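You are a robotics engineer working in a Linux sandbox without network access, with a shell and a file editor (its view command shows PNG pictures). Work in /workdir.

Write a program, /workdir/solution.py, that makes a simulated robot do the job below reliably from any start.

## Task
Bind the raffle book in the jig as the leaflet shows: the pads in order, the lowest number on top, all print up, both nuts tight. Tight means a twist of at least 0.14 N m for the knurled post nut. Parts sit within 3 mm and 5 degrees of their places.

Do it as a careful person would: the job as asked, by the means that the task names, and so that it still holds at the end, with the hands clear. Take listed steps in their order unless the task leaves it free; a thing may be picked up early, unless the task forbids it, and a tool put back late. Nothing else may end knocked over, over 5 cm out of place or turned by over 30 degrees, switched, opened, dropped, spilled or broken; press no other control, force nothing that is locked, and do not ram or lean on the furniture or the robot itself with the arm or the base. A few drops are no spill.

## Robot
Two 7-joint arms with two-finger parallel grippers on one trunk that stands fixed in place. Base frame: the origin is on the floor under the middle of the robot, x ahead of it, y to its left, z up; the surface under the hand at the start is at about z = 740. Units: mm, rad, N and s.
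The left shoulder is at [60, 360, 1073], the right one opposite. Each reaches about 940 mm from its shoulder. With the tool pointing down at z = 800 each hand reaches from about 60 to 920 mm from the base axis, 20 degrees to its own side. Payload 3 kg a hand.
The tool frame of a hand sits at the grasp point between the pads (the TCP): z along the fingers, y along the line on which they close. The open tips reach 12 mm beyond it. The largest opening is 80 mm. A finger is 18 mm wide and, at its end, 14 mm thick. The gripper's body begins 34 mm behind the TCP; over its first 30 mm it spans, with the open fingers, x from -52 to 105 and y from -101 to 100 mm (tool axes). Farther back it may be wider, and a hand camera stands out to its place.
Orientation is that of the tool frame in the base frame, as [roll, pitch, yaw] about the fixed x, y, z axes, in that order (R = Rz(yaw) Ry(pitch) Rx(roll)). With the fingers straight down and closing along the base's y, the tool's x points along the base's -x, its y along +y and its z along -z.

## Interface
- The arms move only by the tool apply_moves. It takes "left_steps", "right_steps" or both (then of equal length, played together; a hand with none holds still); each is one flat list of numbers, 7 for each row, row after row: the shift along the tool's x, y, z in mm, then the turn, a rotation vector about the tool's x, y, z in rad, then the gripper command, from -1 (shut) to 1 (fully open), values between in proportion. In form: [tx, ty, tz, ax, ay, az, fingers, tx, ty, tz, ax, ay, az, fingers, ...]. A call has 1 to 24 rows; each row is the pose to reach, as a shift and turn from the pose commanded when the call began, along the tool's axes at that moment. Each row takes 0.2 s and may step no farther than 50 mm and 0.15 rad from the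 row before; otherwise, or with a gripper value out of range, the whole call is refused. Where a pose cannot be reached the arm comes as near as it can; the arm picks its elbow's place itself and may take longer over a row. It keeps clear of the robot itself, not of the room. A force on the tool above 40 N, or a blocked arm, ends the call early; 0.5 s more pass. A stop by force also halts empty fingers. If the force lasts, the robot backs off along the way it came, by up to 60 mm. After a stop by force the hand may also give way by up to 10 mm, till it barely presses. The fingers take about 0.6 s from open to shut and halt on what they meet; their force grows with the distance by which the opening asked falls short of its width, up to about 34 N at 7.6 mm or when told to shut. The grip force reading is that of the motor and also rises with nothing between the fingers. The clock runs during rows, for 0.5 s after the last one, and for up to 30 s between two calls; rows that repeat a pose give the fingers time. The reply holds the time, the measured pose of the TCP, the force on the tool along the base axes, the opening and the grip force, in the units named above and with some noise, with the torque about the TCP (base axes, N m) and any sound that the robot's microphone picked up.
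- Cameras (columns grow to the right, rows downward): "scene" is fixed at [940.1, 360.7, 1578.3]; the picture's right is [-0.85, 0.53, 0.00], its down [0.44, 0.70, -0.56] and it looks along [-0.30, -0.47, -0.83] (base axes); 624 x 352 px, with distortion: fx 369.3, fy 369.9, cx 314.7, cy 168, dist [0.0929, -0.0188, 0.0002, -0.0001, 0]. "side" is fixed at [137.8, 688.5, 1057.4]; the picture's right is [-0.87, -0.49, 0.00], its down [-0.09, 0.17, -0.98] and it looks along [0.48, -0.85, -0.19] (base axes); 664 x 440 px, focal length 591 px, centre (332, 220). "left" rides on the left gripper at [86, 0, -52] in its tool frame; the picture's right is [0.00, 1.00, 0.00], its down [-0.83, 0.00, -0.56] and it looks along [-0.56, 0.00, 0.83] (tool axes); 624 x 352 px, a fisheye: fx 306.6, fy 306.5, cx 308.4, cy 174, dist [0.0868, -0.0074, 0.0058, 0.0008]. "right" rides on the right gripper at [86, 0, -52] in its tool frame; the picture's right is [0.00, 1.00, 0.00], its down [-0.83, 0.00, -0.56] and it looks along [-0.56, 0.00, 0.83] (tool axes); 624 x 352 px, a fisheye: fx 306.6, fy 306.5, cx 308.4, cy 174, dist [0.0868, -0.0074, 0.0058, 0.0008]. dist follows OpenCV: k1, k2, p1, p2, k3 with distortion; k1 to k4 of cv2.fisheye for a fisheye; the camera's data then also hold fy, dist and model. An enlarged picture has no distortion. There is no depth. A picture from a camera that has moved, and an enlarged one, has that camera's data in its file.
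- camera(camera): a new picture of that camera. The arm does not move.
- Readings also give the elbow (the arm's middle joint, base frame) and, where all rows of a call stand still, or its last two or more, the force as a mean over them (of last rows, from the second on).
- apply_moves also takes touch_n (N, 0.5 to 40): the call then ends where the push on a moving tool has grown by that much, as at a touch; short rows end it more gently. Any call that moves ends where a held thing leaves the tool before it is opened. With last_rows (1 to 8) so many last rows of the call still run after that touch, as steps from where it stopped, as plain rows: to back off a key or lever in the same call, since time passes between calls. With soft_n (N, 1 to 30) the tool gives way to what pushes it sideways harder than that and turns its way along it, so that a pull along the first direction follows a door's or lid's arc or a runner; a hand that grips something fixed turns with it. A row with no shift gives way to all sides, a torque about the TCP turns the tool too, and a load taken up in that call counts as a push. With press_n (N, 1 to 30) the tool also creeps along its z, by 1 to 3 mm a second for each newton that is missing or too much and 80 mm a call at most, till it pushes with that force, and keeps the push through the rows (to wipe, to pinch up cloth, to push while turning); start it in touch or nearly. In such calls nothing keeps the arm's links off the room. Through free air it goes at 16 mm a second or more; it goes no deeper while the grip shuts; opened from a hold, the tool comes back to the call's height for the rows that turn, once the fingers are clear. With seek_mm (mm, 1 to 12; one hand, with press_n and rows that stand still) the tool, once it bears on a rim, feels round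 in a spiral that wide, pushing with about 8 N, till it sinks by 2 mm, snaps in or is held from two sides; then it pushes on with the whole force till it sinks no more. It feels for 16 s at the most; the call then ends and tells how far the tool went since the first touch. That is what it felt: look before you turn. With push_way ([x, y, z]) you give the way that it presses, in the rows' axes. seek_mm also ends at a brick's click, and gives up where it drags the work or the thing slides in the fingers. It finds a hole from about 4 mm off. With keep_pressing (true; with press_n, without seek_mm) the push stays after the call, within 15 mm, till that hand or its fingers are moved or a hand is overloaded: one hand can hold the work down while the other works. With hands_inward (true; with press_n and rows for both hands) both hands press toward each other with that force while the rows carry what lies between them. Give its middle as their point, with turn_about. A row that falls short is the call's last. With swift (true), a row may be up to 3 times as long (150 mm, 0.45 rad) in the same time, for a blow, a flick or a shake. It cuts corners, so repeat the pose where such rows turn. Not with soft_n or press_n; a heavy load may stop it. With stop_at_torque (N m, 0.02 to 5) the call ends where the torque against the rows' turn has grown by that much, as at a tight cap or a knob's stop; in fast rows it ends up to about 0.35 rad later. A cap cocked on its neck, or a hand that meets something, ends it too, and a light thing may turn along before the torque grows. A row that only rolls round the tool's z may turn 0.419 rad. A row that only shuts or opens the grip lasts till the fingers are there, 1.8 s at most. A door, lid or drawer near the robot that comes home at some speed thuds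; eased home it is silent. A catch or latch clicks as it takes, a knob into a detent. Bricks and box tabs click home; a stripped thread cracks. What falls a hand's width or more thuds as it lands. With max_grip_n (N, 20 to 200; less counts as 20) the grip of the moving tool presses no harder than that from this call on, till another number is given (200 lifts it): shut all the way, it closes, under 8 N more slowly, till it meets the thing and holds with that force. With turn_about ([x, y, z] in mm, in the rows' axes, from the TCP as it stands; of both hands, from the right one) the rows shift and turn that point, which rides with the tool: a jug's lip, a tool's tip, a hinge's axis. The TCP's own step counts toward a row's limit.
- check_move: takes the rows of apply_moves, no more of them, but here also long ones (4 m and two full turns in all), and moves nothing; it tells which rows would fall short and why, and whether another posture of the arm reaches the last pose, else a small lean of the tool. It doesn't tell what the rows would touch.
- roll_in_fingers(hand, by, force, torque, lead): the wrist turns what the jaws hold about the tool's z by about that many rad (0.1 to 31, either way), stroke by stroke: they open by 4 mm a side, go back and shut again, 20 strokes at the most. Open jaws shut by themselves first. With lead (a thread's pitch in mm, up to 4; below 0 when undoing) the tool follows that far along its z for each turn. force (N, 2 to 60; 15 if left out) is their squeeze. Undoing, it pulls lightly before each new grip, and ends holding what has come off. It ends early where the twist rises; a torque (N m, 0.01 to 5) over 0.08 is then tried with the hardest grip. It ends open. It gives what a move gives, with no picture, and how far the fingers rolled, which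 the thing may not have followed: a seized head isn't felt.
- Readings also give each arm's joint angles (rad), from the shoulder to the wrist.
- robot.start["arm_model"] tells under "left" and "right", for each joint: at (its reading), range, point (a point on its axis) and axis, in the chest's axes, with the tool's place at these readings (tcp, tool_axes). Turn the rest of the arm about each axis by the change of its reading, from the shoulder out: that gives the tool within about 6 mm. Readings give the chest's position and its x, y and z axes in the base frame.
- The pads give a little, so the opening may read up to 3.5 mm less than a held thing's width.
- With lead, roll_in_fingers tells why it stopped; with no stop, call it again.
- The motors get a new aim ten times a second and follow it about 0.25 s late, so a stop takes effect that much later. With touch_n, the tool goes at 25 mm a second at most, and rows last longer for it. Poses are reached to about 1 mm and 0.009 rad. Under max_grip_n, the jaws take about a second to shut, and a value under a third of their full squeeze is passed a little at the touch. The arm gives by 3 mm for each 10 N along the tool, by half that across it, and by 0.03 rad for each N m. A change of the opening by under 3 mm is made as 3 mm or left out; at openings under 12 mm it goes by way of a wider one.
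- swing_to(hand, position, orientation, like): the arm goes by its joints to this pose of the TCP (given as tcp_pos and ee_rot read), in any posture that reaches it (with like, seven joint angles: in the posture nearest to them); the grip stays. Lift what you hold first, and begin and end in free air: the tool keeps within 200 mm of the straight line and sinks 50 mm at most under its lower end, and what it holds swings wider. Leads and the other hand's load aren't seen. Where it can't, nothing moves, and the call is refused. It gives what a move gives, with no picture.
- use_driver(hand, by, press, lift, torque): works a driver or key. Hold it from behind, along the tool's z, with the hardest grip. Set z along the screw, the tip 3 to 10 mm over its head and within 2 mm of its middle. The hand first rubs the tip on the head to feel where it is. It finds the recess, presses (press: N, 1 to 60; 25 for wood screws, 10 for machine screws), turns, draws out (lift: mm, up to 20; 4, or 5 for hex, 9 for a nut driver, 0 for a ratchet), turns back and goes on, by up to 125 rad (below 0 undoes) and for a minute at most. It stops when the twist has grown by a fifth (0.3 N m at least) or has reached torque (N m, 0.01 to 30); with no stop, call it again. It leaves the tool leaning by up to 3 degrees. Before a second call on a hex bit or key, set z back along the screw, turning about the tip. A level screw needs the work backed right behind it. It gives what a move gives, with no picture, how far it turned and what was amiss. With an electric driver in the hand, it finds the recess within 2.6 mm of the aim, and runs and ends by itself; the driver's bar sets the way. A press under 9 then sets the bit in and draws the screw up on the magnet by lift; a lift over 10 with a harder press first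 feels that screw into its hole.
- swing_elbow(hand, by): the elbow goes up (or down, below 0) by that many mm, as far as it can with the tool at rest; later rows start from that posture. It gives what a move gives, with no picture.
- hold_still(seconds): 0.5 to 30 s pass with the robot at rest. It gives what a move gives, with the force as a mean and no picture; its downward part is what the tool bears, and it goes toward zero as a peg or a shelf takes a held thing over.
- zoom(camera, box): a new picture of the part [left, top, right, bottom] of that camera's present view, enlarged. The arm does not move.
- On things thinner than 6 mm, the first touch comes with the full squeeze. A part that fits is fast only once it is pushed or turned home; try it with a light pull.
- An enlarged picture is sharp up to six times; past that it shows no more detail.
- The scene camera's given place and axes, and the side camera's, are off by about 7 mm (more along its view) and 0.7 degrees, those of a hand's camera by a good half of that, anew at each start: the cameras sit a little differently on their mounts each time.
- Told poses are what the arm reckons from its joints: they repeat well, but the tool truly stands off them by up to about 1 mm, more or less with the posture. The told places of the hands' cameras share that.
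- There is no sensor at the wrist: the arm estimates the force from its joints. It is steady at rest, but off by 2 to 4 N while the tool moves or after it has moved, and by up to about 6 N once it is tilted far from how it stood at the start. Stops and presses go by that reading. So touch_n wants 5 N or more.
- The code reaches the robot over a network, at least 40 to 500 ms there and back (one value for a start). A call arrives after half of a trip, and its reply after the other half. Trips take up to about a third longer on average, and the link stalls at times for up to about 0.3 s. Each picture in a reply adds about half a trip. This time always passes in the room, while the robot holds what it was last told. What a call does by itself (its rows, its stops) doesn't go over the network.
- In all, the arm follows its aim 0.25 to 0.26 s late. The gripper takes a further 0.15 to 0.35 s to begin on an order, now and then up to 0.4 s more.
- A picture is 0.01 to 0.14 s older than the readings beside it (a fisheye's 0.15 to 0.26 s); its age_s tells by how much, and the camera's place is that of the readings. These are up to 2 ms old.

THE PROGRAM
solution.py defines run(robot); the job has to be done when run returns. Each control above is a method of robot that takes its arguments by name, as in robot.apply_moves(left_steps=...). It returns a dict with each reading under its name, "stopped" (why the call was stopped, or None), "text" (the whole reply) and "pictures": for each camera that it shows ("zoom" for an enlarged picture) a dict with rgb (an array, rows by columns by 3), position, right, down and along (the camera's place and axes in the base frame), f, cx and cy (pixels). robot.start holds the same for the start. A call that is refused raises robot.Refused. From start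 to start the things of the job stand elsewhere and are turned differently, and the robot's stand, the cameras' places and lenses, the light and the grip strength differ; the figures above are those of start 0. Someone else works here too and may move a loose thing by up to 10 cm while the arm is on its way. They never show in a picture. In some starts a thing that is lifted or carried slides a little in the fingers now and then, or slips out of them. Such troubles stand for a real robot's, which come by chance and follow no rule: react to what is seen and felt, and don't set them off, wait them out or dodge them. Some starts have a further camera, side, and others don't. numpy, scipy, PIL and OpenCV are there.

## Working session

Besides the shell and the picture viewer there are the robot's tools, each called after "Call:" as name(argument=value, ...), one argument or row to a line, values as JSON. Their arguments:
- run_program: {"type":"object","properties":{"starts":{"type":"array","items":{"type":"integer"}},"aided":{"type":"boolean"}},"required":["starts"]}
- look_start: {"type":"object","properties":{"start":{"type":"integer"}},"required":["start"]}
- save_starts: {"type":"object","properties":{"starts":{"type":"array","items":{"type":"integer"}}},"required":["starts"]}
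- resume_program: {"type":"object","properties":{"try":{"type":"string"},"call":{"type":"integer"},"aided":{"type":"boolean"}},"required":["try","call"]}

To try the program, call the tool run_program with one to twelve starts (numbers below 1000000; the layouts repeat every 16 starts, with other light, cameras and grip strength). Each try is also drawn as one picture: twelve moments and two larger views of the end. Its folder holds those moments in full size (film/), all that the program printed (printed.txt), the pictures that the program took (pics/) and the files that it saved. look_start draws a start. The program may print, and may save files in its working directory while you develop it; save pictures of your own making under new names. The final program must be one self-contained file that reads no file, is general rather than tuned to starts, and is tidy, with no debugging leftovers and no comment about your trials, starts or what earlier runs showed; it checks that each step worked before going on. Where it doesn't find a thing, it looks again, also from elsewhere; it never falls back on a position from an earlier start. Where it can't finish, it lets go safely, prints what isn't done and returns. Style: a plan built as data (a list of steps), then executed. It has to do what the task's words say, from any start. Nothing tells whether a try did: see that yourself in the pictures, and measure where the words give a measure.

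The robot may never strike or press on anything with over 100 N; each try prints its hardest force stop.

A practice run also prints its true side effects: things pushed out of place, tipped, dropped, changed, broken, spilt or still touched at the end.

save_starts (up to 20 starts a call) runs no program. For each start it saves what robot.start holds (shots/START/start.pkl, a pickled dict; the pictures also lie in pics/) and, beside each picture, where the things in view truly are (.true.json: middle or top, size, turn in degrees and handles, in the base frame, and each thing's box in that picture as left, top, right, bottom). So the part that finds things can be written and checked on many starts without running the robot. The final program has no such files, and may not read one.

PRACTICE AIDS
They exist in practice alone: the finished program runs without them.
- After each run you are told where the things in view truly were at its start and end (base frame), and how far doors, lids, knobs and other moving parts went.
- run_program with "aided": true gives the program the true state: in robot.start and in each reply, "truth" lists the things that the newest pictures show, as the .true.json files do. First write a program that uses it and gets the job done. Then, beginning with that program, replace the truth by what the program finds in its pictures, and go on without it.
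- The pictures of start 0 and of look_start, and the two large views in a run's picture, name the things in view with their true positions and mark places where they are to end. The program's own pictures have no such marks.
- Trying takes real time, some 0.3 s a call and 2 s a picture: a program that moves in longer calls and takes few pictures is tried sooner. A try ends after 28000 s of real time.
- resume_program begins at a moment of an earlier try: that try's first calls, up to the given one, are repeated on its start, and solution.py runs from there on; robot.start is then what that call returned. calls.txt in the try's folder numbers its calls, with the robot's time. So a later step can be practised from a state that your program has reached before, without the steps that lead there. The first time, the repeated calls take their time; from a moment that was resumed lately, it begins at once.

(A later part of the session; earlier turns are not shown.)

View /workdir/v/a.png

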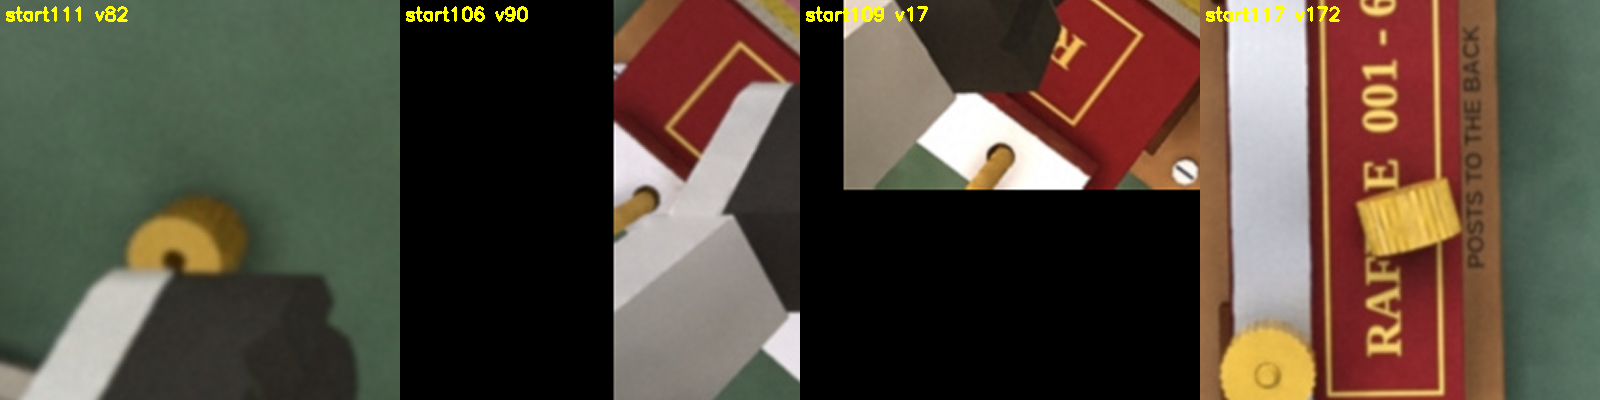

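```bash
cd /workdir && wc -l src/*.py && cat src/e_room.py
```

```text
   91 src/a_geometry.py
  171 src/b_things.py
  236 src/c_sight.py
  221 src/d_arms.py
  175 src/e_room.py
  698 src/f_work.py
 1592 total
# ---------------------------------------------------------- room for the hand

LOW_THINGS, LYING_LEAVES = 12.0, 20.0


@functools.cache
def hand_points(opening):
    """Points on the underside and the flanks of the hand, in the tool frame."""
    points = []
    for low, high in hand_boxes(opening):
        xs, ys = span(low[0], high[0], 4.5), span(low[1], high[1], 4.5)
        layers = span(low[2], high[2], 20)
        points += [lattice(xs, ys, high[2:]), lattice(xs[[0, -1]], ys, layers), lattice(xs, ys[[0, -1]], layers)]
    return np.vstack(points)


def cells(points):
    index = np.rint((points[..., :2] - FIELD[0, 0]) / CELL).astype(int)
    return tuple(np.moveaxis(np.clip(index, 0, np.array(FIELD.shape[:2]) - 1), -1, 0))


def under(pose, half_x, half_y):
    """The cells that lie under a rectangle."""
    local = (FIELD - place(pose)[:2]) @ turn(z=heading(pose))[:2, :2]
    return (abs(local) <= (half_x, half_y)).all(-1)


class Ground:
    """How high the loose things stand over the table, cell by cell, as the pictures last showed it."""

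    def __init__(self):
        self.heights = np.full(FIELD.shape[:2], np.nan)

    def note(self, view, table, leaves):
        """Take in a picture from above; leaves are the colours of the flat parts that still lie about."""
        pixels = view.pixels(field_at(table + 8))
        seen = view.unhidden(pixels)
        tone = view.tone(view.sample(pixels))
        heights = np.where(likeness(tone, *COLOURS["table"]) > 0.005, 0, LOW_THINGS).astype(np.uint8)
        for colour in leaves:
            patch = (likeness(tone, *COLOURS[colour]) > 0.15).astype(np.uint8)
            patch = cv2.morphologyEx(patch, cv2.MORPH_OPEN, np.ones((3, 3), np.uint8))
            heights[cv2.morphologyEx(patch, cv2.MORPH_CLOSE, np.ones((5, 5), np.uint8)) > 0] = LYING_LEAVES
        self.heights[seen] = cv2.medianBlur(heights, 3)[seen]

    def leaflet_foot(self, jig):
        """The x at which the leaflet begins: the first long stretch behind the jig with no bare table."""
        band = self.heights[:, abs(FIELD[0, :, 1] - place(jig)[1]) < 190]
        taken, seen = (band > 0).sum(1), np.isfinite(band).sum(1)
        walled = (taken > 85) & (taken > 0.9 * seen) & (FIELD[:, 0, 0] > place(jig)[0] + 100)
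        return FIELD[walled.argmax(), 0, 0] if walled.any() else FIELD[-1, 0, 0]


class Relief:
    """The heights of all that the hand has to keep clear of."""

    def __init__(self, heights):
        self.heights = heights.astype(np.float32)
        self.grown = cv2.dilate(self.heights, cv2.getStructuringElement(cv2.MORPH_ELLIPSE, (7, 7)))

    def clash(self, points):
        """How deep these points reach into things, and into the margin round them."""
        index = cells(points)
        return [float(np.max(heights[index] - points[:, 2], initial=0)) for heights in (self.heights, self.grown)]

    def crowding(self, tool, opening):
        """What it costs to put the hand there."""
        hard, soft = self.clash(carried(tool, hand_points(opening)))
        return 6 * hard + min(0.4 * soft, 5)


# -------------------------------------------------------------------- grasps

LEAF_OFFSET = 8.0
POST_GRIP = 60.0


@dataclass(frozen=True)
class Grasp:
    """A way to take a part: the tool's pose in the part's frame, and the width that it closes on."""
    hold: np.ndarray
    width: float
    opening: float
    cost: float

    @property
    def is_square(self):
        return slope(DOWN @ self.hold) < 0.01


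def leaned_hold(thing, at, pitch, roll, gap):
    """The hold at that place, leaned, with its lowest fingertip gap mm over the part's underside.

    Gives None if a finger would not reach far enough down the part's flank.
    """
    width, thickness = thing.size[1:]
    tool = at @ turn(roll, pitch)
    tips = carried(tool, lattice((-7, 0, 7), (-width / 2, width / 2), (FINGERTIP,)))
    lift = gap - tips[:, 2].min()
    bite = thickness - lift - tips[2:4, 2].max()
    if bite < min(3.0, thickness / 2):
        return None
    contact = tool[:3, 2] * (FINGERTIP - bite / 2)
    return shift(-contact[0], -contact[1], lift) @ tool


@functools.cache
def grasps(thing):
    """All ways to take a part, the plainest first."""
    found = []
    if thing.kind == "board":
        for x, quarter, pitch in itertools.product(POSTS, range(4), np.arange(-3, 4) * 0.1):
            hold = shift(x, HOLE_Y, POST_GRIP) @ upright(quarter * math.pi / 2) @ turn(y=pitch)
            found.append(Grasp(hold, 2 * POST_RADIUS, 30, 3 * (quarter % 2 == 0) + 20 * abs(pitch)))
        return sorted(found, key=lambda grasp: grasp.cost)
    width = thing.size[1]
    if thing.kind == "nut":
        places = [(upright(yaw), 0) for yaw in np.arange(24) * math.tau / 24]
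        rolls, gaps, openings = (0,), (1.5,), (width + 14, width + 7)
    else:
        offsets = (LEAF_OFFSET, -8, 24, -24, 38, -38, 50, -50, 58, -58)
        places = [(upright(yaw) @ shift(x), abs(x - LEAF_OFFSET) / 12) for yaw in (0, math.pi) for x in offsets]
        rolls, gaps, openings = np.arange(-6, 7) * 0.045, (TIP_GAP, -2.5, -5.5, -8.5), (width + 13,)
    for (at, base), pitch, roll in itertools.product(places, np.arange(-7, 8) * 0.08, rolls):
        for gap in gaps:
            hold = leaned_hold(thing, at, pitch, roll, gap)
            if hold is not None:
                cost = base + 14 * abs(pitch) + 45 * abs(roll) + 0.5 * (gaps[0] - gap)
                found += [Grasp(hold, width, opening, cost + 2 * i) for i, opening in enumerate(openings)]
                break
    return sorted(found, key=lambda grasp: grasp.cost)


def fit_for_mounting(thing, hold, seat):
    """Whether a part held like this can go straight to its seat on the back board."""
    if thing.kind == "board":
        return True
    lean = slope(DOWN @ hold)
    if thing.kind == "nut":
        return lean < 0.07 and length(place(hold)[:2]) < 3.0
    tips = carried(hold, lattice((-7, 7), (-thing.size[1] / 2, thing.size[1] / 2), (FINGERTIP,)))
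    posts = lattice(POSTS, (HOLE_Y,), span(0, POST_TOP, 3))
    posts = carried(inverse(seat @ hold), posts)[:, None]
    low, high = hand_boxes(thing.size[1] + 13).transpose(1, 0, 2)
    fouled = ((posts > low - POST_RADIUS - 0.5) & (posts < high + POST_RADIUS + 0.5)).all(-1).any()
    return lean < 0.12 and abs(hold[0, 3]) < 26 and tips[:, 2].min() > -2.0 and not fouled


def roomier_move(thing, pose, relief, table):
    """The level move that takes a part most easily to where the fingers find room beside it."""
    underside, flat = thing.underside(pose), raised(levelled(pose), table - place(pose)[2])
    hands = [carried(flat @ grasp.hold, hand_points(grasp.opening)) for grasp in grasps(thing) if grasp.is_square]

    def effort(move):
        blocked = max(relief.clash(underside + part * move)[0] for part in (0.25, 0.5, 0.75, 1))
        return 2 * blocked + min(relief.clash(hand + move)[1] for hand in hands) + length(move) / 10

    moves = lattice(range(-80, 81, 10), range(-80, 81, 10), (0,))
    return min(moves[length(moves) >= 20], key=effort)


def is_home(thing, off, slack=1):
    """Whether a part, whose pose is given in its seat's frame, sits in that seat."""
    askew = {"nut": 0.0, "strip": wrapped(2 * heading(off)) / 2}.get(thing.kind, heading(off))
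    misses = length(place(off)[:2]) / 2.5, abs(off[2, 3]) / 3.2, slope(off) / 0.03, abs(askew) / 0.05
    return max(misses) < slack


def is_threaded(thing, in_book, seat):
    """Whether a part, whose pose is given in the back board's frame, has the posts in its holes."""
    if thing.kind in ("board", "nut"):
        return is_home(thing, inverse(seat) @ in_book, slack=2)
    holes = carried(in_book, lattice(POSTS, (thing.hole_y,), (0,)))
    misses = np.hypot(abs(holes[:, 0]) - POSTS[1], holes[:, 1] - HOLE_Y)
    return misses.max() < 5 and seat[2, 3] - 6 < holes[:, 2].max() < POST_TOP
```

```bash
cd /workdir && cat src/f_work.py
```

```text
# ---------------------------------------------------------------------- plan


@dataclass(frozen=True)
class Step:
    """What to do, by the named method of the Binder; seat is the part's pose in the back board's frame."""
    title: str
    action: str
    thing: Thing = None
    seat: np.ndarray = None


PADS_FROM_BELOW = ("orange", "blue", "green", "pink", "yellow", "white")
THREAD_LENGTH = 4.0


def make_plan():
    plan = [Step("find the jig", "survey"), Step("lay the back board in the jig", "lay_in", BOARD, shift())]
    level = BOARD.size[2]
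    for thing in (*map(pad, PADS_FROM_BELOW), COVER, STRIP):
        seat = shift(0, HOLE_Y - thing.hole_y, level)
        plan.append(Step(f"thread the {thing.name} on the posts", "thread", thing, seat))
        level += thing.size[2]
    seats = {side: shift(x, HOLE_Y, level) for side, x in zip(("left", "right"), POSTS)}
    for side, seat in seats.items():
        plan += [Step(f"put a nut on the {side} post", "put_on", NUT, raised(seat, THREAD_LENGTH)),
                 Step(f"tighten the {side} nut", "tighten", NUT, seat)]
    plan.append(Step("make sure that the left nut is still tight", "tighten", NUT, seats["left"]))
    return plan


# ---------------------------------------------------------------------- work

TABLE_GUESS = 740.0
TRIES = 15
HOVER = 50.0
RELAY_COST, CRAMPED = 12.0, 60.0

# Distance, yaw, tilt and sideways tilt of the views of the jig; x, y and yaw of the views of the table.
CALIBRATION_VIEWS = ((380, 0, 0.595, 0), (250, 0, 0, 0), (250, 0, 0.5, 0.45), (250, 0, 0.5, -0.45),
                     (250, -1.5, 0.2, 0), (250, 1.5, 0.7, 0), (250, 3.0, 0.1, 0), (200, 1.6, 0, 0))
OVERVIEWS = ((600, 170, 0.0), (640, 60, 1.2), (460, 330, -0.8), (740, 260, 0.5), (420, 100, 2.0))

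# The back board enters with one corner first, which is then drawn against the fences. Each row gives that
# corner's distance from its place along and across the board, its height, and the board's roll and pitch.
BOARD_ENTRY = ((3, 3, 12, 0.165, 0.066), (3, 3, 2.5, 0.165, 0.066), (-1, 3, 2.5, 0.165, 0.066),
               (-1, 3, 2.5, 0.165, 0), (0, -0.7, 2.5, 0.165, 0), (0, -1, 1.5, 0, 0))
MEETING = (520, 0)
TOUCH_LEANS = lattice((0, -0.25, 0.25, -0.5, 0.5), (0, -0.25, 0.25, -0.5, 0.5), (0,))
NUDGES = ((0, 0), (0, 0), (1.2, 0), (-1.2, 0), (0, 1.2), (0, -1.2))

# The jaws meet a nut on eight flats. While it runs free they stay shut on two of these. Once it is seated its
# corners force them apart, which takes a twist of 7.9 mm times the grip: 0.2 N m or more at the full grip.
FLAT = math.tau / 8
RUN_DOWN, PULL_UP = (7 / 3 * FLAT, 7 / 3 * FLAT, 4 / 3 * FLAT), (FLAT / 6,) * 12
TWITCH, FORCED_APART = 0.2, 0.55
NUT_OPENING, NUT_PRESS, STROKES = 30.0, 1.0, 18


@dataclass
class Load:
    """A part in a hand: the tool's pose in the part's frame, and where the part was taken from."""
    arm: Arm
    thing: Thing
    hold: np.ndarray
    origin: np.ndarray

    @property
    def pose(self):
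        return self.arm.pose @ inverse(self.hold)


def pushed_open(widths):
    """Whether the jaws sank onto a pair of flats and were then forced apart; reads no more widths than it must."""
    widest, narrowest = -math.inf, math.inf
    for width in widths:
        if width > narrowest + FORCED_APART:
            return True
        widest = max(widest, width)
        if width < widest - FORCED_APART:
            narrowest = min(narrowest, width)
    return False


class Binder:
    """Carries out the steps, and keeps what is known of the work."""

    def __init__(self, robot, plan):
        self.robot = robot
        self.arms = [Arm(robot, side) for side in ("left", "right")]
        self.loose = [step.thing for step in plan if step.action in ("lay_in", "thread", "put_on")]
        self.mounted, self.load, self.shunned, self.setbacks, self.pressed = [], None, [], 0, False
        self.ground = Ground()
        self.table, self.jig, self.leaflet = TABLE_GUESS, None, FIELD[-1, 0, 0]
        self.overviews, self.last_seen = [], {}

    # ---- moving about

    @property
    def post_top(self):
        return self.table + JIG_HEIGHT + POST_TOP

    @property
    def clear_height(self):
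        return self.post_top + 45

    def park(self, arm):
        home = shift(480, arm.sign * 480, self.table + 280) @ upright(0)
        if length(place(arm.aim) - place(home)) > 20:
            arm.travel(home, self.clear_height)

    def send(self, arm, goal, opening=FULL_OPENING):
        """Move an empty hand to a pose, with the other out of its way."""
        if goal is None:
            raise Trouble(f"the {arm.side} hand cannot get there")
        for other in self.arms:
            if other is not arm:
                self.park(other)
        if length(place(goal) - place(arm.aim)) > 6:
            arm.rise(min(self.clear_height, place(goal)[2]))
        arm.opening = opening
        arm.travel(goal, self.clear_height)

    def nearest_arm(self, point):
        return min(self.arms, key=lambda arm: length(arm.shoulder - point))

    def relief(self, without=None):
        """The heights round the work; without is a (thing, pose) that is about to be taken."""
        heights = self.table + np.nan_to_num(self.ground.heights, nan=LOW_THINGS)
        if without:
            thing, pose = without
            own = under(pose, thing.size[0] / 2 + 4, thing.size[1] / 2 + 4)
            if thing is NUT:
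                own = length(FIELD - place(pose)[:2]) < thing.size[0] / 2 + 4
            heights[own] = np.minimum(heights[own], max(self.table, place(pose)[2] - LOW_THINGS))
        top = place(self.jig)[2]
        heights[under(self.jig, 106, 51)] = top
        heights[under(self.jig, 84, 36) & ~under(self.jig, 44, 36)] = top + FENCE_HEIGHT
        for step in self.mounted:
            size = step.thing.size
            heights[under(self.jig @ step.seat, size[0] / 2 + 1, size[1] / 2 + 1)] = top + step.seat[2, 3] + size[2]
        if self.mounted:
            for x in POSTS:
                heights[under(self.jig @ shift(x, HOLE_Y), 4, 4)] = self.post_top
        return Relief(np.maximum(heights, self.table + LEAFLET_RISE * (FIELD[..., 0] - self.leaflet + 3)))

    # ---- looking

    @property
    def fresh_yaw(self):
        """Turns the hand anew after each setback, so that it looks from elsewhere."""
        return (0.0, 1.0, -0.8, 1.8)[self.setbacks % 4]

    def look_down(self, arm, spot, distance, radius, yaw=0.0):
        self.send(arm, arm.viewpoint(spot, distance, yaw))
        view = arm.look(spot + np.outer((-radius, 0, radius), arm.pose[:3, 1]))
        self.ground.note(view, self.table, {thing.colour for thing in self.loose if thing is not NUT})
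        return view

    def overview(self, arm, x, y, yaw):
        view = self.look_down(arm, np.array([x, arm.sign * y, self.table + 10]), 420, 400, yaw)
        self.overviews.append(view)
        return view

    def calibrate(self, arm, rough):
        """Learn from views of the jig how this hand's camera sits; gives whether the jig is really there."""
        views = []
        for spot in CALIBRATION_VIEWS:
            tool = arm.viewpoint(place(rough), *spot)
            if tool is not None and place(tool)[2] > self.clear_height - 10:
                self.send(arm, tool)
                views.append(arm.look(JIG.corners(rough, 12)))
        if len(views) < 3:
            return False
        arm.lens.seat = np.eye(4)
        found = fit(JIG.edges, views, rough, WIDE, LEVEL, reseat=True)
        found = fit(JIG.edges, views, found.pose, NARROW, LEVEL, reseat=True)
        arm.jig = found.pose
        return found.share("outline") > 0.4 and found.share("screws") > 0.25

    def find_leaflet(self):
        """Look behind the jig, with the hand turned out of the way, for where the table ends for the work."""
        spot = np.array([self.jig[0, 3] + 100, self.jig[1, 3], self.table + 10])
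        for yaw in (1.6, -1.2):
            self.look_down(self.nearest_arm(spot), spot, 420, 400, yaw)
            self.leaflet = self.ground.leaflet_foot(self.jig)
            if self.leaflet < FIELD[-1, 0, 0]:
                return

    def leads(self, thing):
        """Spots where a part may lie: where it was last seen, then what old and new overviews show."""
        if thing.name in self.last_seen:
            yield self.last_seen[thing.name]
        heights = [self.table + thing.size[2] + lift for lift in (0, LOW_THINGS)]
        fresh = ([self.overview(arm, *spot)] for spot in OVERVIEWS for arm in self.arms)
        for views in itertools.chain([self.overviews[-2:]], fresh):
            found = [item for view in views for item in sightings(view, thing, heights, self.leaflet)]
            tried = []
            for _, rough in sorted(found, key=lambda item: -item[0]):
                if len(tried) < 2 and all(length(place(rough) - spot) > 60 for spot in tried):
                    tried.append(place(rough))
                    yield place(rough)

    def is_bound(self, thing, spot):
        """Whether a part of that kind is already mounted at that spot."""
        return any(step.thing is thing and length(place(self.jig @ step.seat) - spot) < 20 for step in self.mounted)

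    def is_on_posts(self, step, found):
        """Whether a fit shows the part threaded on the posts, which then hide its holes."""
        return found.share("outline") > 0.8 and is_threaded(step.thing, inverse(self.jig) @ found.pose, step.seat)

    def is_sound(self, view, step, found):
        """Whether a fit shows the part, and neither a picture on the leaflet nor a part that is already bound in."""
        spot = place(found.pose)
        facing = unit(place(view.camera) - spot) @ found.pose[:3, 2] > 0.25
        clear = found.weakest > (0.45 if slope(found.pose) < 0.6 else 0.75) or self.is_on_posts(step, found)
        in_range = -6 < spot[2] - self.table < 100 and spot[0] < self.leaflet
        return clear and facing and in_range and not self.is_bound(step.thing, spot)

    def identify(self, view, step):
        """The pose of a step's part in a view from above, or None; a part that is on the posts goes first."""
        thing = step.thing
        heights = [self.table + thing.size[2] + lift for lift in (0, LOW_THINGS, 35, 60, 85)]
        roughs = [self.jig @ step.seat] + [rough for _, rough in sightings(view, thing, heights, self.leaflet)[:8]]
        rolls = (0,) if thing is NUT else (0, 0.9, -0.9)
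        flips = [shift()] if thing in (NUT, STRIP) else [shift(), FLIP]
        fits = []
        for roll, rough in itertools.product(rolls, roughs):
            tried = [fit(thing.edges, [view], rough @ turn(x=roll) @ flip, WIDE, thing.freedom) for flip in flips]
            fits += [found for found in tried if self.is_sound(view, step, found)]
            if any(found.weakest > 0.75 for found in fits):
                break
        fits.sort(key=lambda found: (self.is_on_posts(step, found), found.merit), reverse=True)
        poses = [found.pose for found in fits]
        if thing is NUT and all(found.weakest < 0.55 for found in fits):
            poses = self.nuts_on_edge(view) + poses
        return poses[0] if poses else None

    def nuts_on_edge(self, view):
        """The poses of nuts that stand on their knurl, on the table or the book, each facing away from the jig."""
        areas = (self.table, ~under(self.jig, 104, 50)), (place(self.jig)[2] + BOOK_HEIGHT, under(self.jig, 76, 28))
        poses = []
        for floor, area in areas:
            for score, patch in sightings(view, NUT_ON_EDGE, [floor + NUT_ON_EDGE.size[2]], self.leaflet):
                if score > 0.88 and area[cells(place(patch))] and not self.is_bound(NUT, place(patch)):
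                    side = math.copysign(1, patch[:3, 1] @ (place(self.jig) - place(patch)))
                    poses.append(patch @ shift(0, side * NUT.size[2] / 2, NUT.size[0] / 2) @ turn(x=side * math.pi / 2))
        return poses

    def find(self, step):
        """The pose of a step's part, taking its upper face for its top, and whether that face is the wrong one."""
        thing = step.thing
        for spot in self.leads(thing):
            spot = np.array([*spot[:2], self.table + 15])
            arm = self.nearest_arm(spot)
            if arm.viewpoint(spot, 270, self.fresh_yaw) is None:
                continue
            view = self.look_down(arm, spot, 270, 175, self.fresh_yaw)
            pose = self.identify(view, step)
            if pose is not None:
                self.last_seen[thing.name] = place(pose)
                return thing.settled(pose), thing.kind in ("pad", "cover") and not shows_print(view, thing, pose)
        raise Trouble(f"the {thing.name} is nowhere to be seen")

    def view_book(self, arm, tool):
        """Look at the jig from over that pose of the tool; gives the view and the jig's pose in it."""
        self.send(arm, raised(tool, self.post_top + 34 - place(tool)[2]))
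        view = arm.look(JIG.corners(arm.jig, 4))
        jig = fit(JIG.edges, [view], arm.jig, NARROW[1:], STEADY).pose
        return view, jig if length(place(jig) - place(arm.jig)) < 2.5 else arm.jig

    def aim_point(self, arm, step, hold, seat):
        """A seat's pose as this hand's camera sees it from the mounting posture."""
        view, jig = self.view_book(arm, self.jig @ seat @ hold)
        if step.thing is BOARD:
            return jig @ seat
        posts, freedom = ([seat[0, 3]], SHIFTING) if step.thing is NUT else (POSTS, SLIDING)
        edges = post_flanks(min(seat[2, 3] + 2, POST_TOP - 11), posts) + post_tips(posts)
        found = fit(edges, [view], jig, NARROW, freedom)
        if found.share("posts") > 0.3 and length(place(found.pose) - place(jig)) < 3:
            return found.pose @ seat
        if step.thing is NUT:
            return jig @ seat
        raise Trouble("the posts are not where they belong")

    def inspect(self, arm, step, tool):
        """Look at a part in the book; gives its pose, and that pose in the frame of its seat."""
        thing = step.thing
        view, jig = self.view_book(arm, tool)
        guess = raised(jig @ step.seat, THREAD_LENGTH / 2 if step.action == "tighten" else 0)
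        found = refit(thing.edges, view, guess, thing.freedom)
        if found.share("outline") < 0.4:
            raise Trouble(f"the {thing.name} is not to be seen in the book")
        return found.pose, inverse(jig @ step.seat) @ found.pose

    def regard_load(self):
        """See how the held part really sits in the fingers."""
        load = self.load
        view = load.arm.look(load.thing.corners(load.pose, 3))
        if load.thing is NUT:
            spin = turn(z=heading(load.hold))
            found = refit(NUT_FACE, view, load.pose @ spin, BETWEEN_JAWS)
            found.pose = found.pose @ inverse(spin)
        else:
            found = refit(load.thing.edges, view, load.pose, load.thing.freedom)
        if found.share("outline") < 0.35:
            raise Trouble(f"the {load.thing.name} does not sit in the fingers as expected")
< truncated lines 308-381 >
...      room = footprint((thing.size[0] + 20, thing.size[1] + (20 if thing is NUT else 50)), yaw, 0)
            free = cv2.filter2D(taken, -1, room, borderType=cv2.BORDER_REPLICATE) < 0.5
            spots = FIELD[::5, ::5][free[::5, ::5]]
            options += [(length(spot - middle) + 60 * abs(yaw - heading(self.jig)), *spot, yaw) for spot in spots]
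        plain = [(other, grasp.hold) for grasp in grasps(thing) for other in self.arms
                 if grasp.cost < 4 and grasp.is_square and self.mounting_seat(other, step, grasp.hold) is not None]
        for _, x, y, yaw in sorted(options)[:400]:
            for extra in np.arange(8) * FLAT if thing is NUT else (0, math.pi):
                pose = shift(x, y, self.table) @ turn(z=yaw + extra)
                hand = carried(pose @ hold, points)
                hand[:, 2] += max(0.0, self.table - hand[:, 2].min())
                if arm.reaches(pose @ hold) and relief.clash(hand)[1] < 1 and any(
                        other.reaches(pose @ square) and relief.clash(carried(pose @ square, points))[1] < 1
                        for other, square in plain):
                    return pose
        return None

    def set_down(self, pose):
        arm, hold = self.load.arm, self.load.hold
        self.carry(pose)
        arm.go(raised(pose, 22) @ hold)
        arm.alight(pose @ hold)
        self.release()

    def set_aside(self, step):
        """Leave the held part on a free spot, or else where it came from."""
        spot = self.free_spot(step)
        self.set_down(self.load.origin if spot is None else spot)

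    def set_down_here(self):
        """Lower the held part straight down till it bears on something, and leave it there."""
        load = self.load
        load.arm.alight(raised(load.arm.aim, self.table - load.thing.corners(load.pose)[:, 2].min()))
        self.release()

    # ---- righting a part that has fallen badly

    def choose_touch(self, spots, move, relief):
        """The best (arm, tool pose) to set the shut fingertips on one of these spots and make a move from there."""
        best, lowest = None, math.inf
        for lean, (rank, spot), yaw in itertools.product(TOUCH_LEANS, enumerate(spots), np.arange(8) * math.pi / 4):
            tool = shift(*spot) @ turn(*lean) @ upright(yaw) @ shift(z=-FINGERTIP)
            ends = tool, shift(*move) @ tool
            cost = 14 * length(lean) + 0.5 * rank + max(relief.crowding(raised(end, 3), 0) for end in ends)
            for arm in self.arms:
                if cost + arm.strain(tool) < lowest and all(arm.reaches(raised(end, 100)) for end in ends):
                    best, lowest = (arm, tool), cost + arm.strain(tool)
        if lowest > CRAMPED:
            raise Trouble("no hand can get at the part")
        return best

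    def dislodge(self, thing, pose):
        """Shift a part that no hand can take: push it over if it stands on edge, else drag it to a roomier spot."""
        relief, (long, wide, thick) = self.relief((thing, pose)), thing.size
        on_edge = abs(pose[2, 1]) > 0.65
        if on_edge:
            move = 60 * unit(pose[:3, 2] * [1, 1, 0])
            crest = lattice(long * np.array([0, -1, 1, -2, 2]) / 6, (math.copysign(wide / 2, pose[2, 1]),), (0,))
            spots = carried(pose, crest) - move / 3 - [0, 0, min(6.0, wide / 5)]
        else:
            move = roomier_move(thing, pose, relief, self.table)
            spots = carried(pose, lattice((0, -long / 6, long / 6), (0, -wide / 5, wide / 5), (thick,)))
        arm, tool = self.choose_touch(spots, move, relief)
        self.shunned, self.last_seen[thing.name] = [], place(pose) + move
        self.send(arm, raised(tool, HOVER), 0)
        arm.go(raised(tool, 20), 20)
        if on_edge:
            arm.feel(tool, 3)
            arm.feel(shift(*move) @ arm.aim, 5, 2 * TOUCH)
        elif arm.feel(raised(tool, -12), 3):
            arm.drag(move)
        arm.rise(self.clear_height, 20)

    def turn_over(self):
        """Pass the held part to the other hand, which takes it from its other face."""
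        giver, thing = self.load.arm, self.load.thing
        taker, = (arm for arm in self.arms if arm is not giver)
        meeting = shift(*MEETING, self.table + 240) @ turn(x=-giver.sign * math.pi / 2) @ DOWN
        giver.travel(meeting, place(meeting)[2])
        self.regard_load()
        pose = self.load.pose @ shift(z=thing.size[2]) @ turn(y=math.pi)
        given = inverse(pose) @ giver.pose
        beside = given[0, 3] - math.copysign(40, given[0, 3])
        tool = pose @ shift(beside, 0, FINGERTIP - 3) @ upright(0 if given[0, 0] < 0 else math.pi)
        taker.opening, empty = FULL_OPENING, taker
        try:
            taker.go(tool @ shift(z=-HOVER))
            taker.go(tool, 8)
            taker.grip(0)
            if not taker.holds(thing.size[1]):
                raise Trouble(f"the other hand did not close on the {thing.name}")
            self.load, empty = Load(taker, thing, inverse(pose) @ taker.pose, self.load.origin), giver
        finally:
            empty.grip(FULL_OPENING)
            empty.go(empty.aim @ shift(z=-2 * HOVER), 15)
            self.park(empty)

    # ---- mounting

    def lower_between_fences(self, step, goal):
        arm = self.load.arm
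        corner = np.array([-arm.sign * BOARD.size[0] / 2, -BOARD.size[1] / 2, 0])
        poses = [goal @ shift(arm.sign * x, y, z) @ about(corner, turn(x=roll) @ turn(y=-arm.sign * pitch))
                 for x, y, z, roll, pitch in BOARD_ENTRY]
        for _ in range(3):
            arm.go(raised(poses[0], 4) @ self.load.hold, 15)
            hold = self.regard_load()
            arm.go(poses[0] @ hold)
            if not arm.feel(poses[1] @ hold, 1.5):
                for pose in poses[2:]:
                    arm.drive(arm.path(pose @ hold, 2.0))
                arm.feel(raised(goal, -1) @ hold, 1.0)
                return
            arm.go(raised(arm.aim, 14), 5)
        raise Trouble("the back board does not go in between the fences")

    def slide_down_posts(self, step, goal):
        arm = self.load.arm
        tips = POST_TOP - step.seat[2, 3]
        for nudge in NUDGES:
            hold = self.load.hold
            tool = goal @ shift(*nudge) @ hold
            arm.go(raised(tool, tips + 4))
            if not arm.feel(raised(tool, tips - 10), 1.5):
                moved = hold @ inverse(self.regard_load())
                if slope(moved) < 0.035 and moved[2, 3] < 2.5:
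                    if not arm.feel(raised(tool, 3), 5) and arm.feel(raised(tool, -1), 1.0) < 3:
                        return
            arm.go(raised(tool, tips + 12), 6)
            if not fit_for_mounting(step.thing, self.regard_load(), inverse(self.jig) @ goal):
                break
        raise Trouble(f"the {step.thing.name} does not go down the posts")

    def set_on_post(self, step, goal):
        arm = self.load.arm
        tip = POST_TOP - step.seat[2, 3]
        for _ in range(3):
            tool = goal @ self.load.hold
            arm.go(raised(tool, tip + 4))
            if arm.feel(raised(tool, -1), 1.0) > tip / 2:
                arm.seek(4)
            self.regard_load()
            if place(self.load.pose)[2] - place(goal)[2] < tip / 2:
                return
            arm.go(raised(arm.aim, 8), 4)
            if not fit_for_mounting(NUT, self.regard_load(), step.seat):
                break
        raise Trouble("the nut does not go on its post")

    def bring(self, step, insert):
        """Fetch a part and put it in its seat by insert; gives whether it is there."""
        thing = step.thing
        pose, print_down = self.find(step)
        in_book = inverse(self.jig) @ pose
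        if is_threaded(thing, in_book, step.seat) and not print_down and not self.pressed:
            return self.press_home(step, in_book)
        choice = self.choose_grasp(step, pose)
        if thing is not BOARD and (choice is None or len(self.shunned) > 1):
            self.dislodge(thing, pose)
            return False
        if choice is None:
            raise Trouble(f"no hand can take the {thing.name}")
        arm, grasp = choice
        hides_posts = self.mounted and length(place(in_book)[:2]) < 110 and thing.corners(in_book)[:, 2].max() > 25
        seat = None if hides_posts or print_down else self.mounting_seat(arm, step, grasp.hold)
        goal = None if seat is None else self.aim_point(arm, step, grasp.hold, seat)
        self.take(arm, thing, pose, grasp)
        if print_down:
            self.turn_over()
        elif seat is not None:
            self.carry(goal)
        hold = self.regard_load()
        if seat is None or not fit_for_mounting(thing, hold, seat):
            self.set_aside(step)
            return False
        insert(step, goal)
        self.release()
        return self.confirm(arm, step, arm.aim)

    def press_home(self, step, in_book):
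        """Push down a part that has slipped onto the posts; gives whether it is then in its seat."""
        thing = step.thing
        arm = self.nearest_arm(place(self.jig @ step.seat))
        spot = shift(math.copysign(14, in_book[2, 0] * in_book[0, 0]), HOLE_Y - 9, step.seat[2, 3] + thing.size[2])
        tools = [self.jig @ spot @ upright(yaw) @ shift(z=-FINGERTIP) for yaw in (0, math.pi)]
        tool = min(tools, key=lambda tool: abs(arm.twist(tool)))
        self.pressed = True
        if thing is not NUT and not is_home(thing, inverse(step.seat) @ in_book):
            above = raised(tool, self.post_top + 30 - place(tool)[2])
            self.send(arm, above, 0)
            arm.feel(tool, 3, 2 * TOUCH)
            arm.go(above, 10)
        return self.confirm(arm, step, tool)

    def confirm(self, arm, step, tool):
        """Whether a part is seen in its seat; if so it counts as mounted from now on."""
        if not is_home(step.thing, self.inspect(arm, step, tool)[1]):
            return False
        self.mounted.append(step)
        self.loose.remove(step.thing)
        self.last_seen.pop(step.thing.name)
        return True

    def stroke(self, arm, force, angles):
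        """Turn the open hand back, grip the nut and turn it on; yields the jaws' width as it goes."""
        back = sum(RUN_DOWN) / 2 - arm.twist(arm.aim)
        if back > 0.05:
            arm.grip(NUT_OPENING, force)
            arm.roll(-back / 2, -NUT_PRESS)
            arm.roll(-back / 2)
        arm.grip(0, force)
        yield arm.width
        for number, angle in enumerate(angles):
            arm.roll(angle, 0.0 if number else NUT_PRESS)
            yield arm.width

    # ---- the plan's actions; each gives whether its step is done

    def survey(self, step):
        """Look over the table, find the jig, and learn by it how each hand's camera sits."""
        for spot in OVERVIEWS:
            views = [self.overview(arm, *spot) for arm in self.arms]
            found = [item for view in views for item in sightings(view, JIG, [self.table + JIG_HEIGHT], self.leaflet)]
            for _, rough in sorted(found, key=lambda item: -item[0])[:2]:
                rough = rough if rough[0, 1] > 0 else rough @ FLIP
                if all(self.calibrate(arm, rough) for arm in reversed(self.arms)):
                    self.jig = self.arms[1].jig
                    self.table = np.mean([place(arm.jig)[2] for arm in self.arms]) - JIG_HEIGHT
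                    self.find_leaflet()
                    return True
        raise Trouble("the jig is nowhere to be seen")

    def lay_in(self, step):
        return self.bring(step, self.lower_between_fences)

    def thread(self, step):
        return self.bring(step, self.slide_down_posts)

    def put_on(self, step):
        return self.bring(step, self.set_on_post)

    def tighten(self, step):
        """Run a nut down with a light grip, then pull it up with the full grip."""
        spot = place(self.jig @ step.seat)
        arm = self.nearest_arm(spot)
        nut, _ = self.inspect(arm, step, shift(*spot) @ upright(arm.middle_yaw(spot) + self.fresh_yaw))
        height = place(arm.jig @ step.seat)[2] + FINGERTIP + NUT_PRESS + 1.5
        yaw = arm.middle_yaw(spot) + sum(RUN_DOWN) / 2 - self.setbacks % 4 * FLAT
        tool = shift(*place(nut)[:2], height) @ upright(yaw)
        arm.opening = NUT_OPENING
        arm.go(raised(tool, 24))
        if arm.feel(tool, 3) > 2:
            raise Trouble("the fingers met something beside the nut")
        for _ in range(STROKES):
            widths = list(self.stroke(arm, LIGHT_GRIP, RUN_DOWN))
            if min(widths) < NUT.size[0] - 4:
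                raise Trouble("the fingers did not close on the nut")
            if np.diff(widths).max() > TWITCH and pushed_open(self.stroke(arm, FULL_GRIP, PULL_UP)):
                arm.grip(NUT_OPENING)
                arm.go(raised(arm.aim, 20), 10)
                return is_home(NUT, self.inspect(arm, step, arm.aim)[1])
        raise Trouble("the nut does not come tight")

    # ---- carrying out a step

    def let_go(self, step):
        """Put down whatever is still held, and draw the hands up."""
        if self.load:
            self.last_seen[self.load.thing.name] = place(self.load.pose)
            self.load.arm.grip(0)
            if self.load.arm.width > 3:
                self.set_aside(step)
            self.load = None
        for arm in self.arms:
            if not arm.opening:
                arm.grip(min(arm.width + 12, FULL_OPENING))
            arm.rise(self.clear_height, 20)

    def carry_out(self, step):
        """Try a step till it is done; gives whether it is."""
        self.shunned, self.setbacks, self.pressed, troubled = [], 0, False, False
        for _ in range(TRIES):
            try:
                if troubled:
                    self.let_go(step)
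                troubled = False
                if getattr(self, step.action)(step):
                    return True
            except (Trouble, self.robot.Refused) as trouble:
                print(f"{step.title}: {trouble}")
                self.setbacks, troubled = self.setbacks + 1, True
        return False

    def withdraw(self, step):
        """Let go of everything and take both hands clear of the work."""
        for tries_left in (2, 1, 0):
            try:
                if self.load and not tries_left:
                    self.set_down_here()
                self.let_go(step)
                for arm in self.arms:
                    self.park(arm)
                return
            except (Trouble, self.robot.Refused) as trouble:
                print(f"take the hands clear: {trouble}")
        print("not done: take the hands clear")


def run(robot):
    steps = make_plan()
    binder = Binder(robot, steps)
    try:
        while steps and binder.carry_out(steps[0]):
            steps.pop(0)
    finally:
        binder.withdraw(steps[0] if steps else None)
        for step in steps:
            print(f"not done: {step.title}")
```

```bash
cd /workdir && sed -n 305,385p src/f_work.py
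```

```text
            found = refit(load.thing.edges, view, load.pose, load.thing.freedom)
        if found.share("outline") < 0.35:
            raise Trouble(f"the {load.thing.name} does not sit in the fingers as expected")
        load.hold = inverse(found.pose) @ view.tool
        return load.hold

    # ---- taking and setting down

    def mounting_seat(self, arm, step, hold):
        """The part's seat, turned to suit, if this hand can mount it with this hold; else None."""
        turns = {"nut": np.arange(8) * FLAT, "strip": (0, math.pi)}.get(step.thing.kind, (0,))
        seats = [step.seat @ turn(z=angle) for angle in turns]
        for seat in sorted(seats, key=lambda seat: abs(arm.twist(self.jig @ seat @ hold))):
            tool = self.jig @ seat @ hold
            if arm.reaches(tool) and arm.reaches(raised(tool, 90)) and fit_for_mounting(step.thing, hold, seat):
                return seat
        return None

    def choose_grasp(self, step, pose):
        """The best (arm, grasp) for a part that lies in that pose, or None if all are too cramped."""
        relief = self.relief((step.thing, pose))
        best, lowest = None, CRAMPED
        for grasp in grasps(step.thing):
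            if grasp.cost >= lowest:
                break
            tool = pose @ grasp.hold
            for arm in self.arms:
                if not (arm.reaches(tool) and arm.reaches(raised(tool, 100))):
                    continue
                cost = grasp.cost + relief.crowding(tool, grasp.opening) + arm.strain(tool)
                cost += 8 * sum(is_alike(tool, failed) for failed in self.shunned)
                if cost < lowest and self.mounting_seat(arm, step, grasp.hold) is None:
                    cost += RELAY_COST
                if cost < lowest:
                    best, lowest = (arm, grasp), cost
        return best

    def take(self, arm, thing, pose, grasp):
        """Pick a part up and lift it clear."""
        self.send(arm, raised(pose @ grasp.hold, HOVER), grasp.opening)
        self.shunned.append(pose @ grasp.hold)
        found = refit(thing.edges, arm.look(thing.corners(pose, 12)), pose, thing.freedom)
        if found.weakest < 0.3 or length(thing.corners(found.pose) - thing.corners(pose)).max() > 8:
            raise Trouble(f"the {thing.name} no longer lies where it was seen")
        pose = thing.settled(found.pose)
        tool = pose @ grasp.hold
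        arm.go(raised(tool, 24), 20)
        if arm.alight(tool) > 3.5:
            raise Trouble(f"the fingers met something beside the {thing.name}")
        arm.grip(0)
        if not arm.holds(grasp.width):
            raise Trouble(f"the fingers did not close on the {thing.name}")
        self.shunned, self.pressed = [], False
        self.load = Load(arm, thing, inverse(found.pose) @ arm.pose, pose)
        arm.go(raised(arm.aim, 20), 8)

    def carry(self, pose):
        """Bring the held part over a pose."""
        floor = self.post_top + 14 if self.mounted else self.table + 45
        goal = raised(pose, max(0.0, floor - place(pose)[2])) @ self.load.hold
        self.load.arm.travel(goal, place(goal)[2])

    def release(self):
        load, self.load = self.load, None
        self.last_seen[load.thing.name] = place(load.pose)
        load.arm.grip(30 if load.thing is BOARD else min(load.arm.width + 14, FULL_OPENING))
        load.arm.go(raised(load.arm.aim, 20), 10)

    def free_spot(self, step):
        """A pose on the bare table where the held part can be left to be taken more squarely, or None."""
        arm, thing, hold = self.load.arm, self.load.thing, self.load.hold
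        relief, points = self.relief(), hand_points(round(arm.width) + 14)
        taken = (relief.heights > self.table + 1).astype(np.float32)
        middle = place(self.jig)[:2] - (150, 0)
        options = []
        for yaw in heading(self.jig) + np.array([0, 0.5, -0.5]):
            room = footprint((thing.size[0] + 20, thing.size[1] + (20 if thing is NUT else 50)), yaw, 0)
            free = cv2.filter2D(taken, -1, room, borderType=cv2.BORDER_REPLICATE) < 0.5
            spots = FIELD[::5, ::5][free[::5, ::5]]
            options += [(length(spot - middle) + 60 * abs(yaw - heading(self.jig)), *spot, yaw) for spot in spots]
        plain = [(other, grasp.hold) for grasp in grasps(thing) for other in self.arms
```

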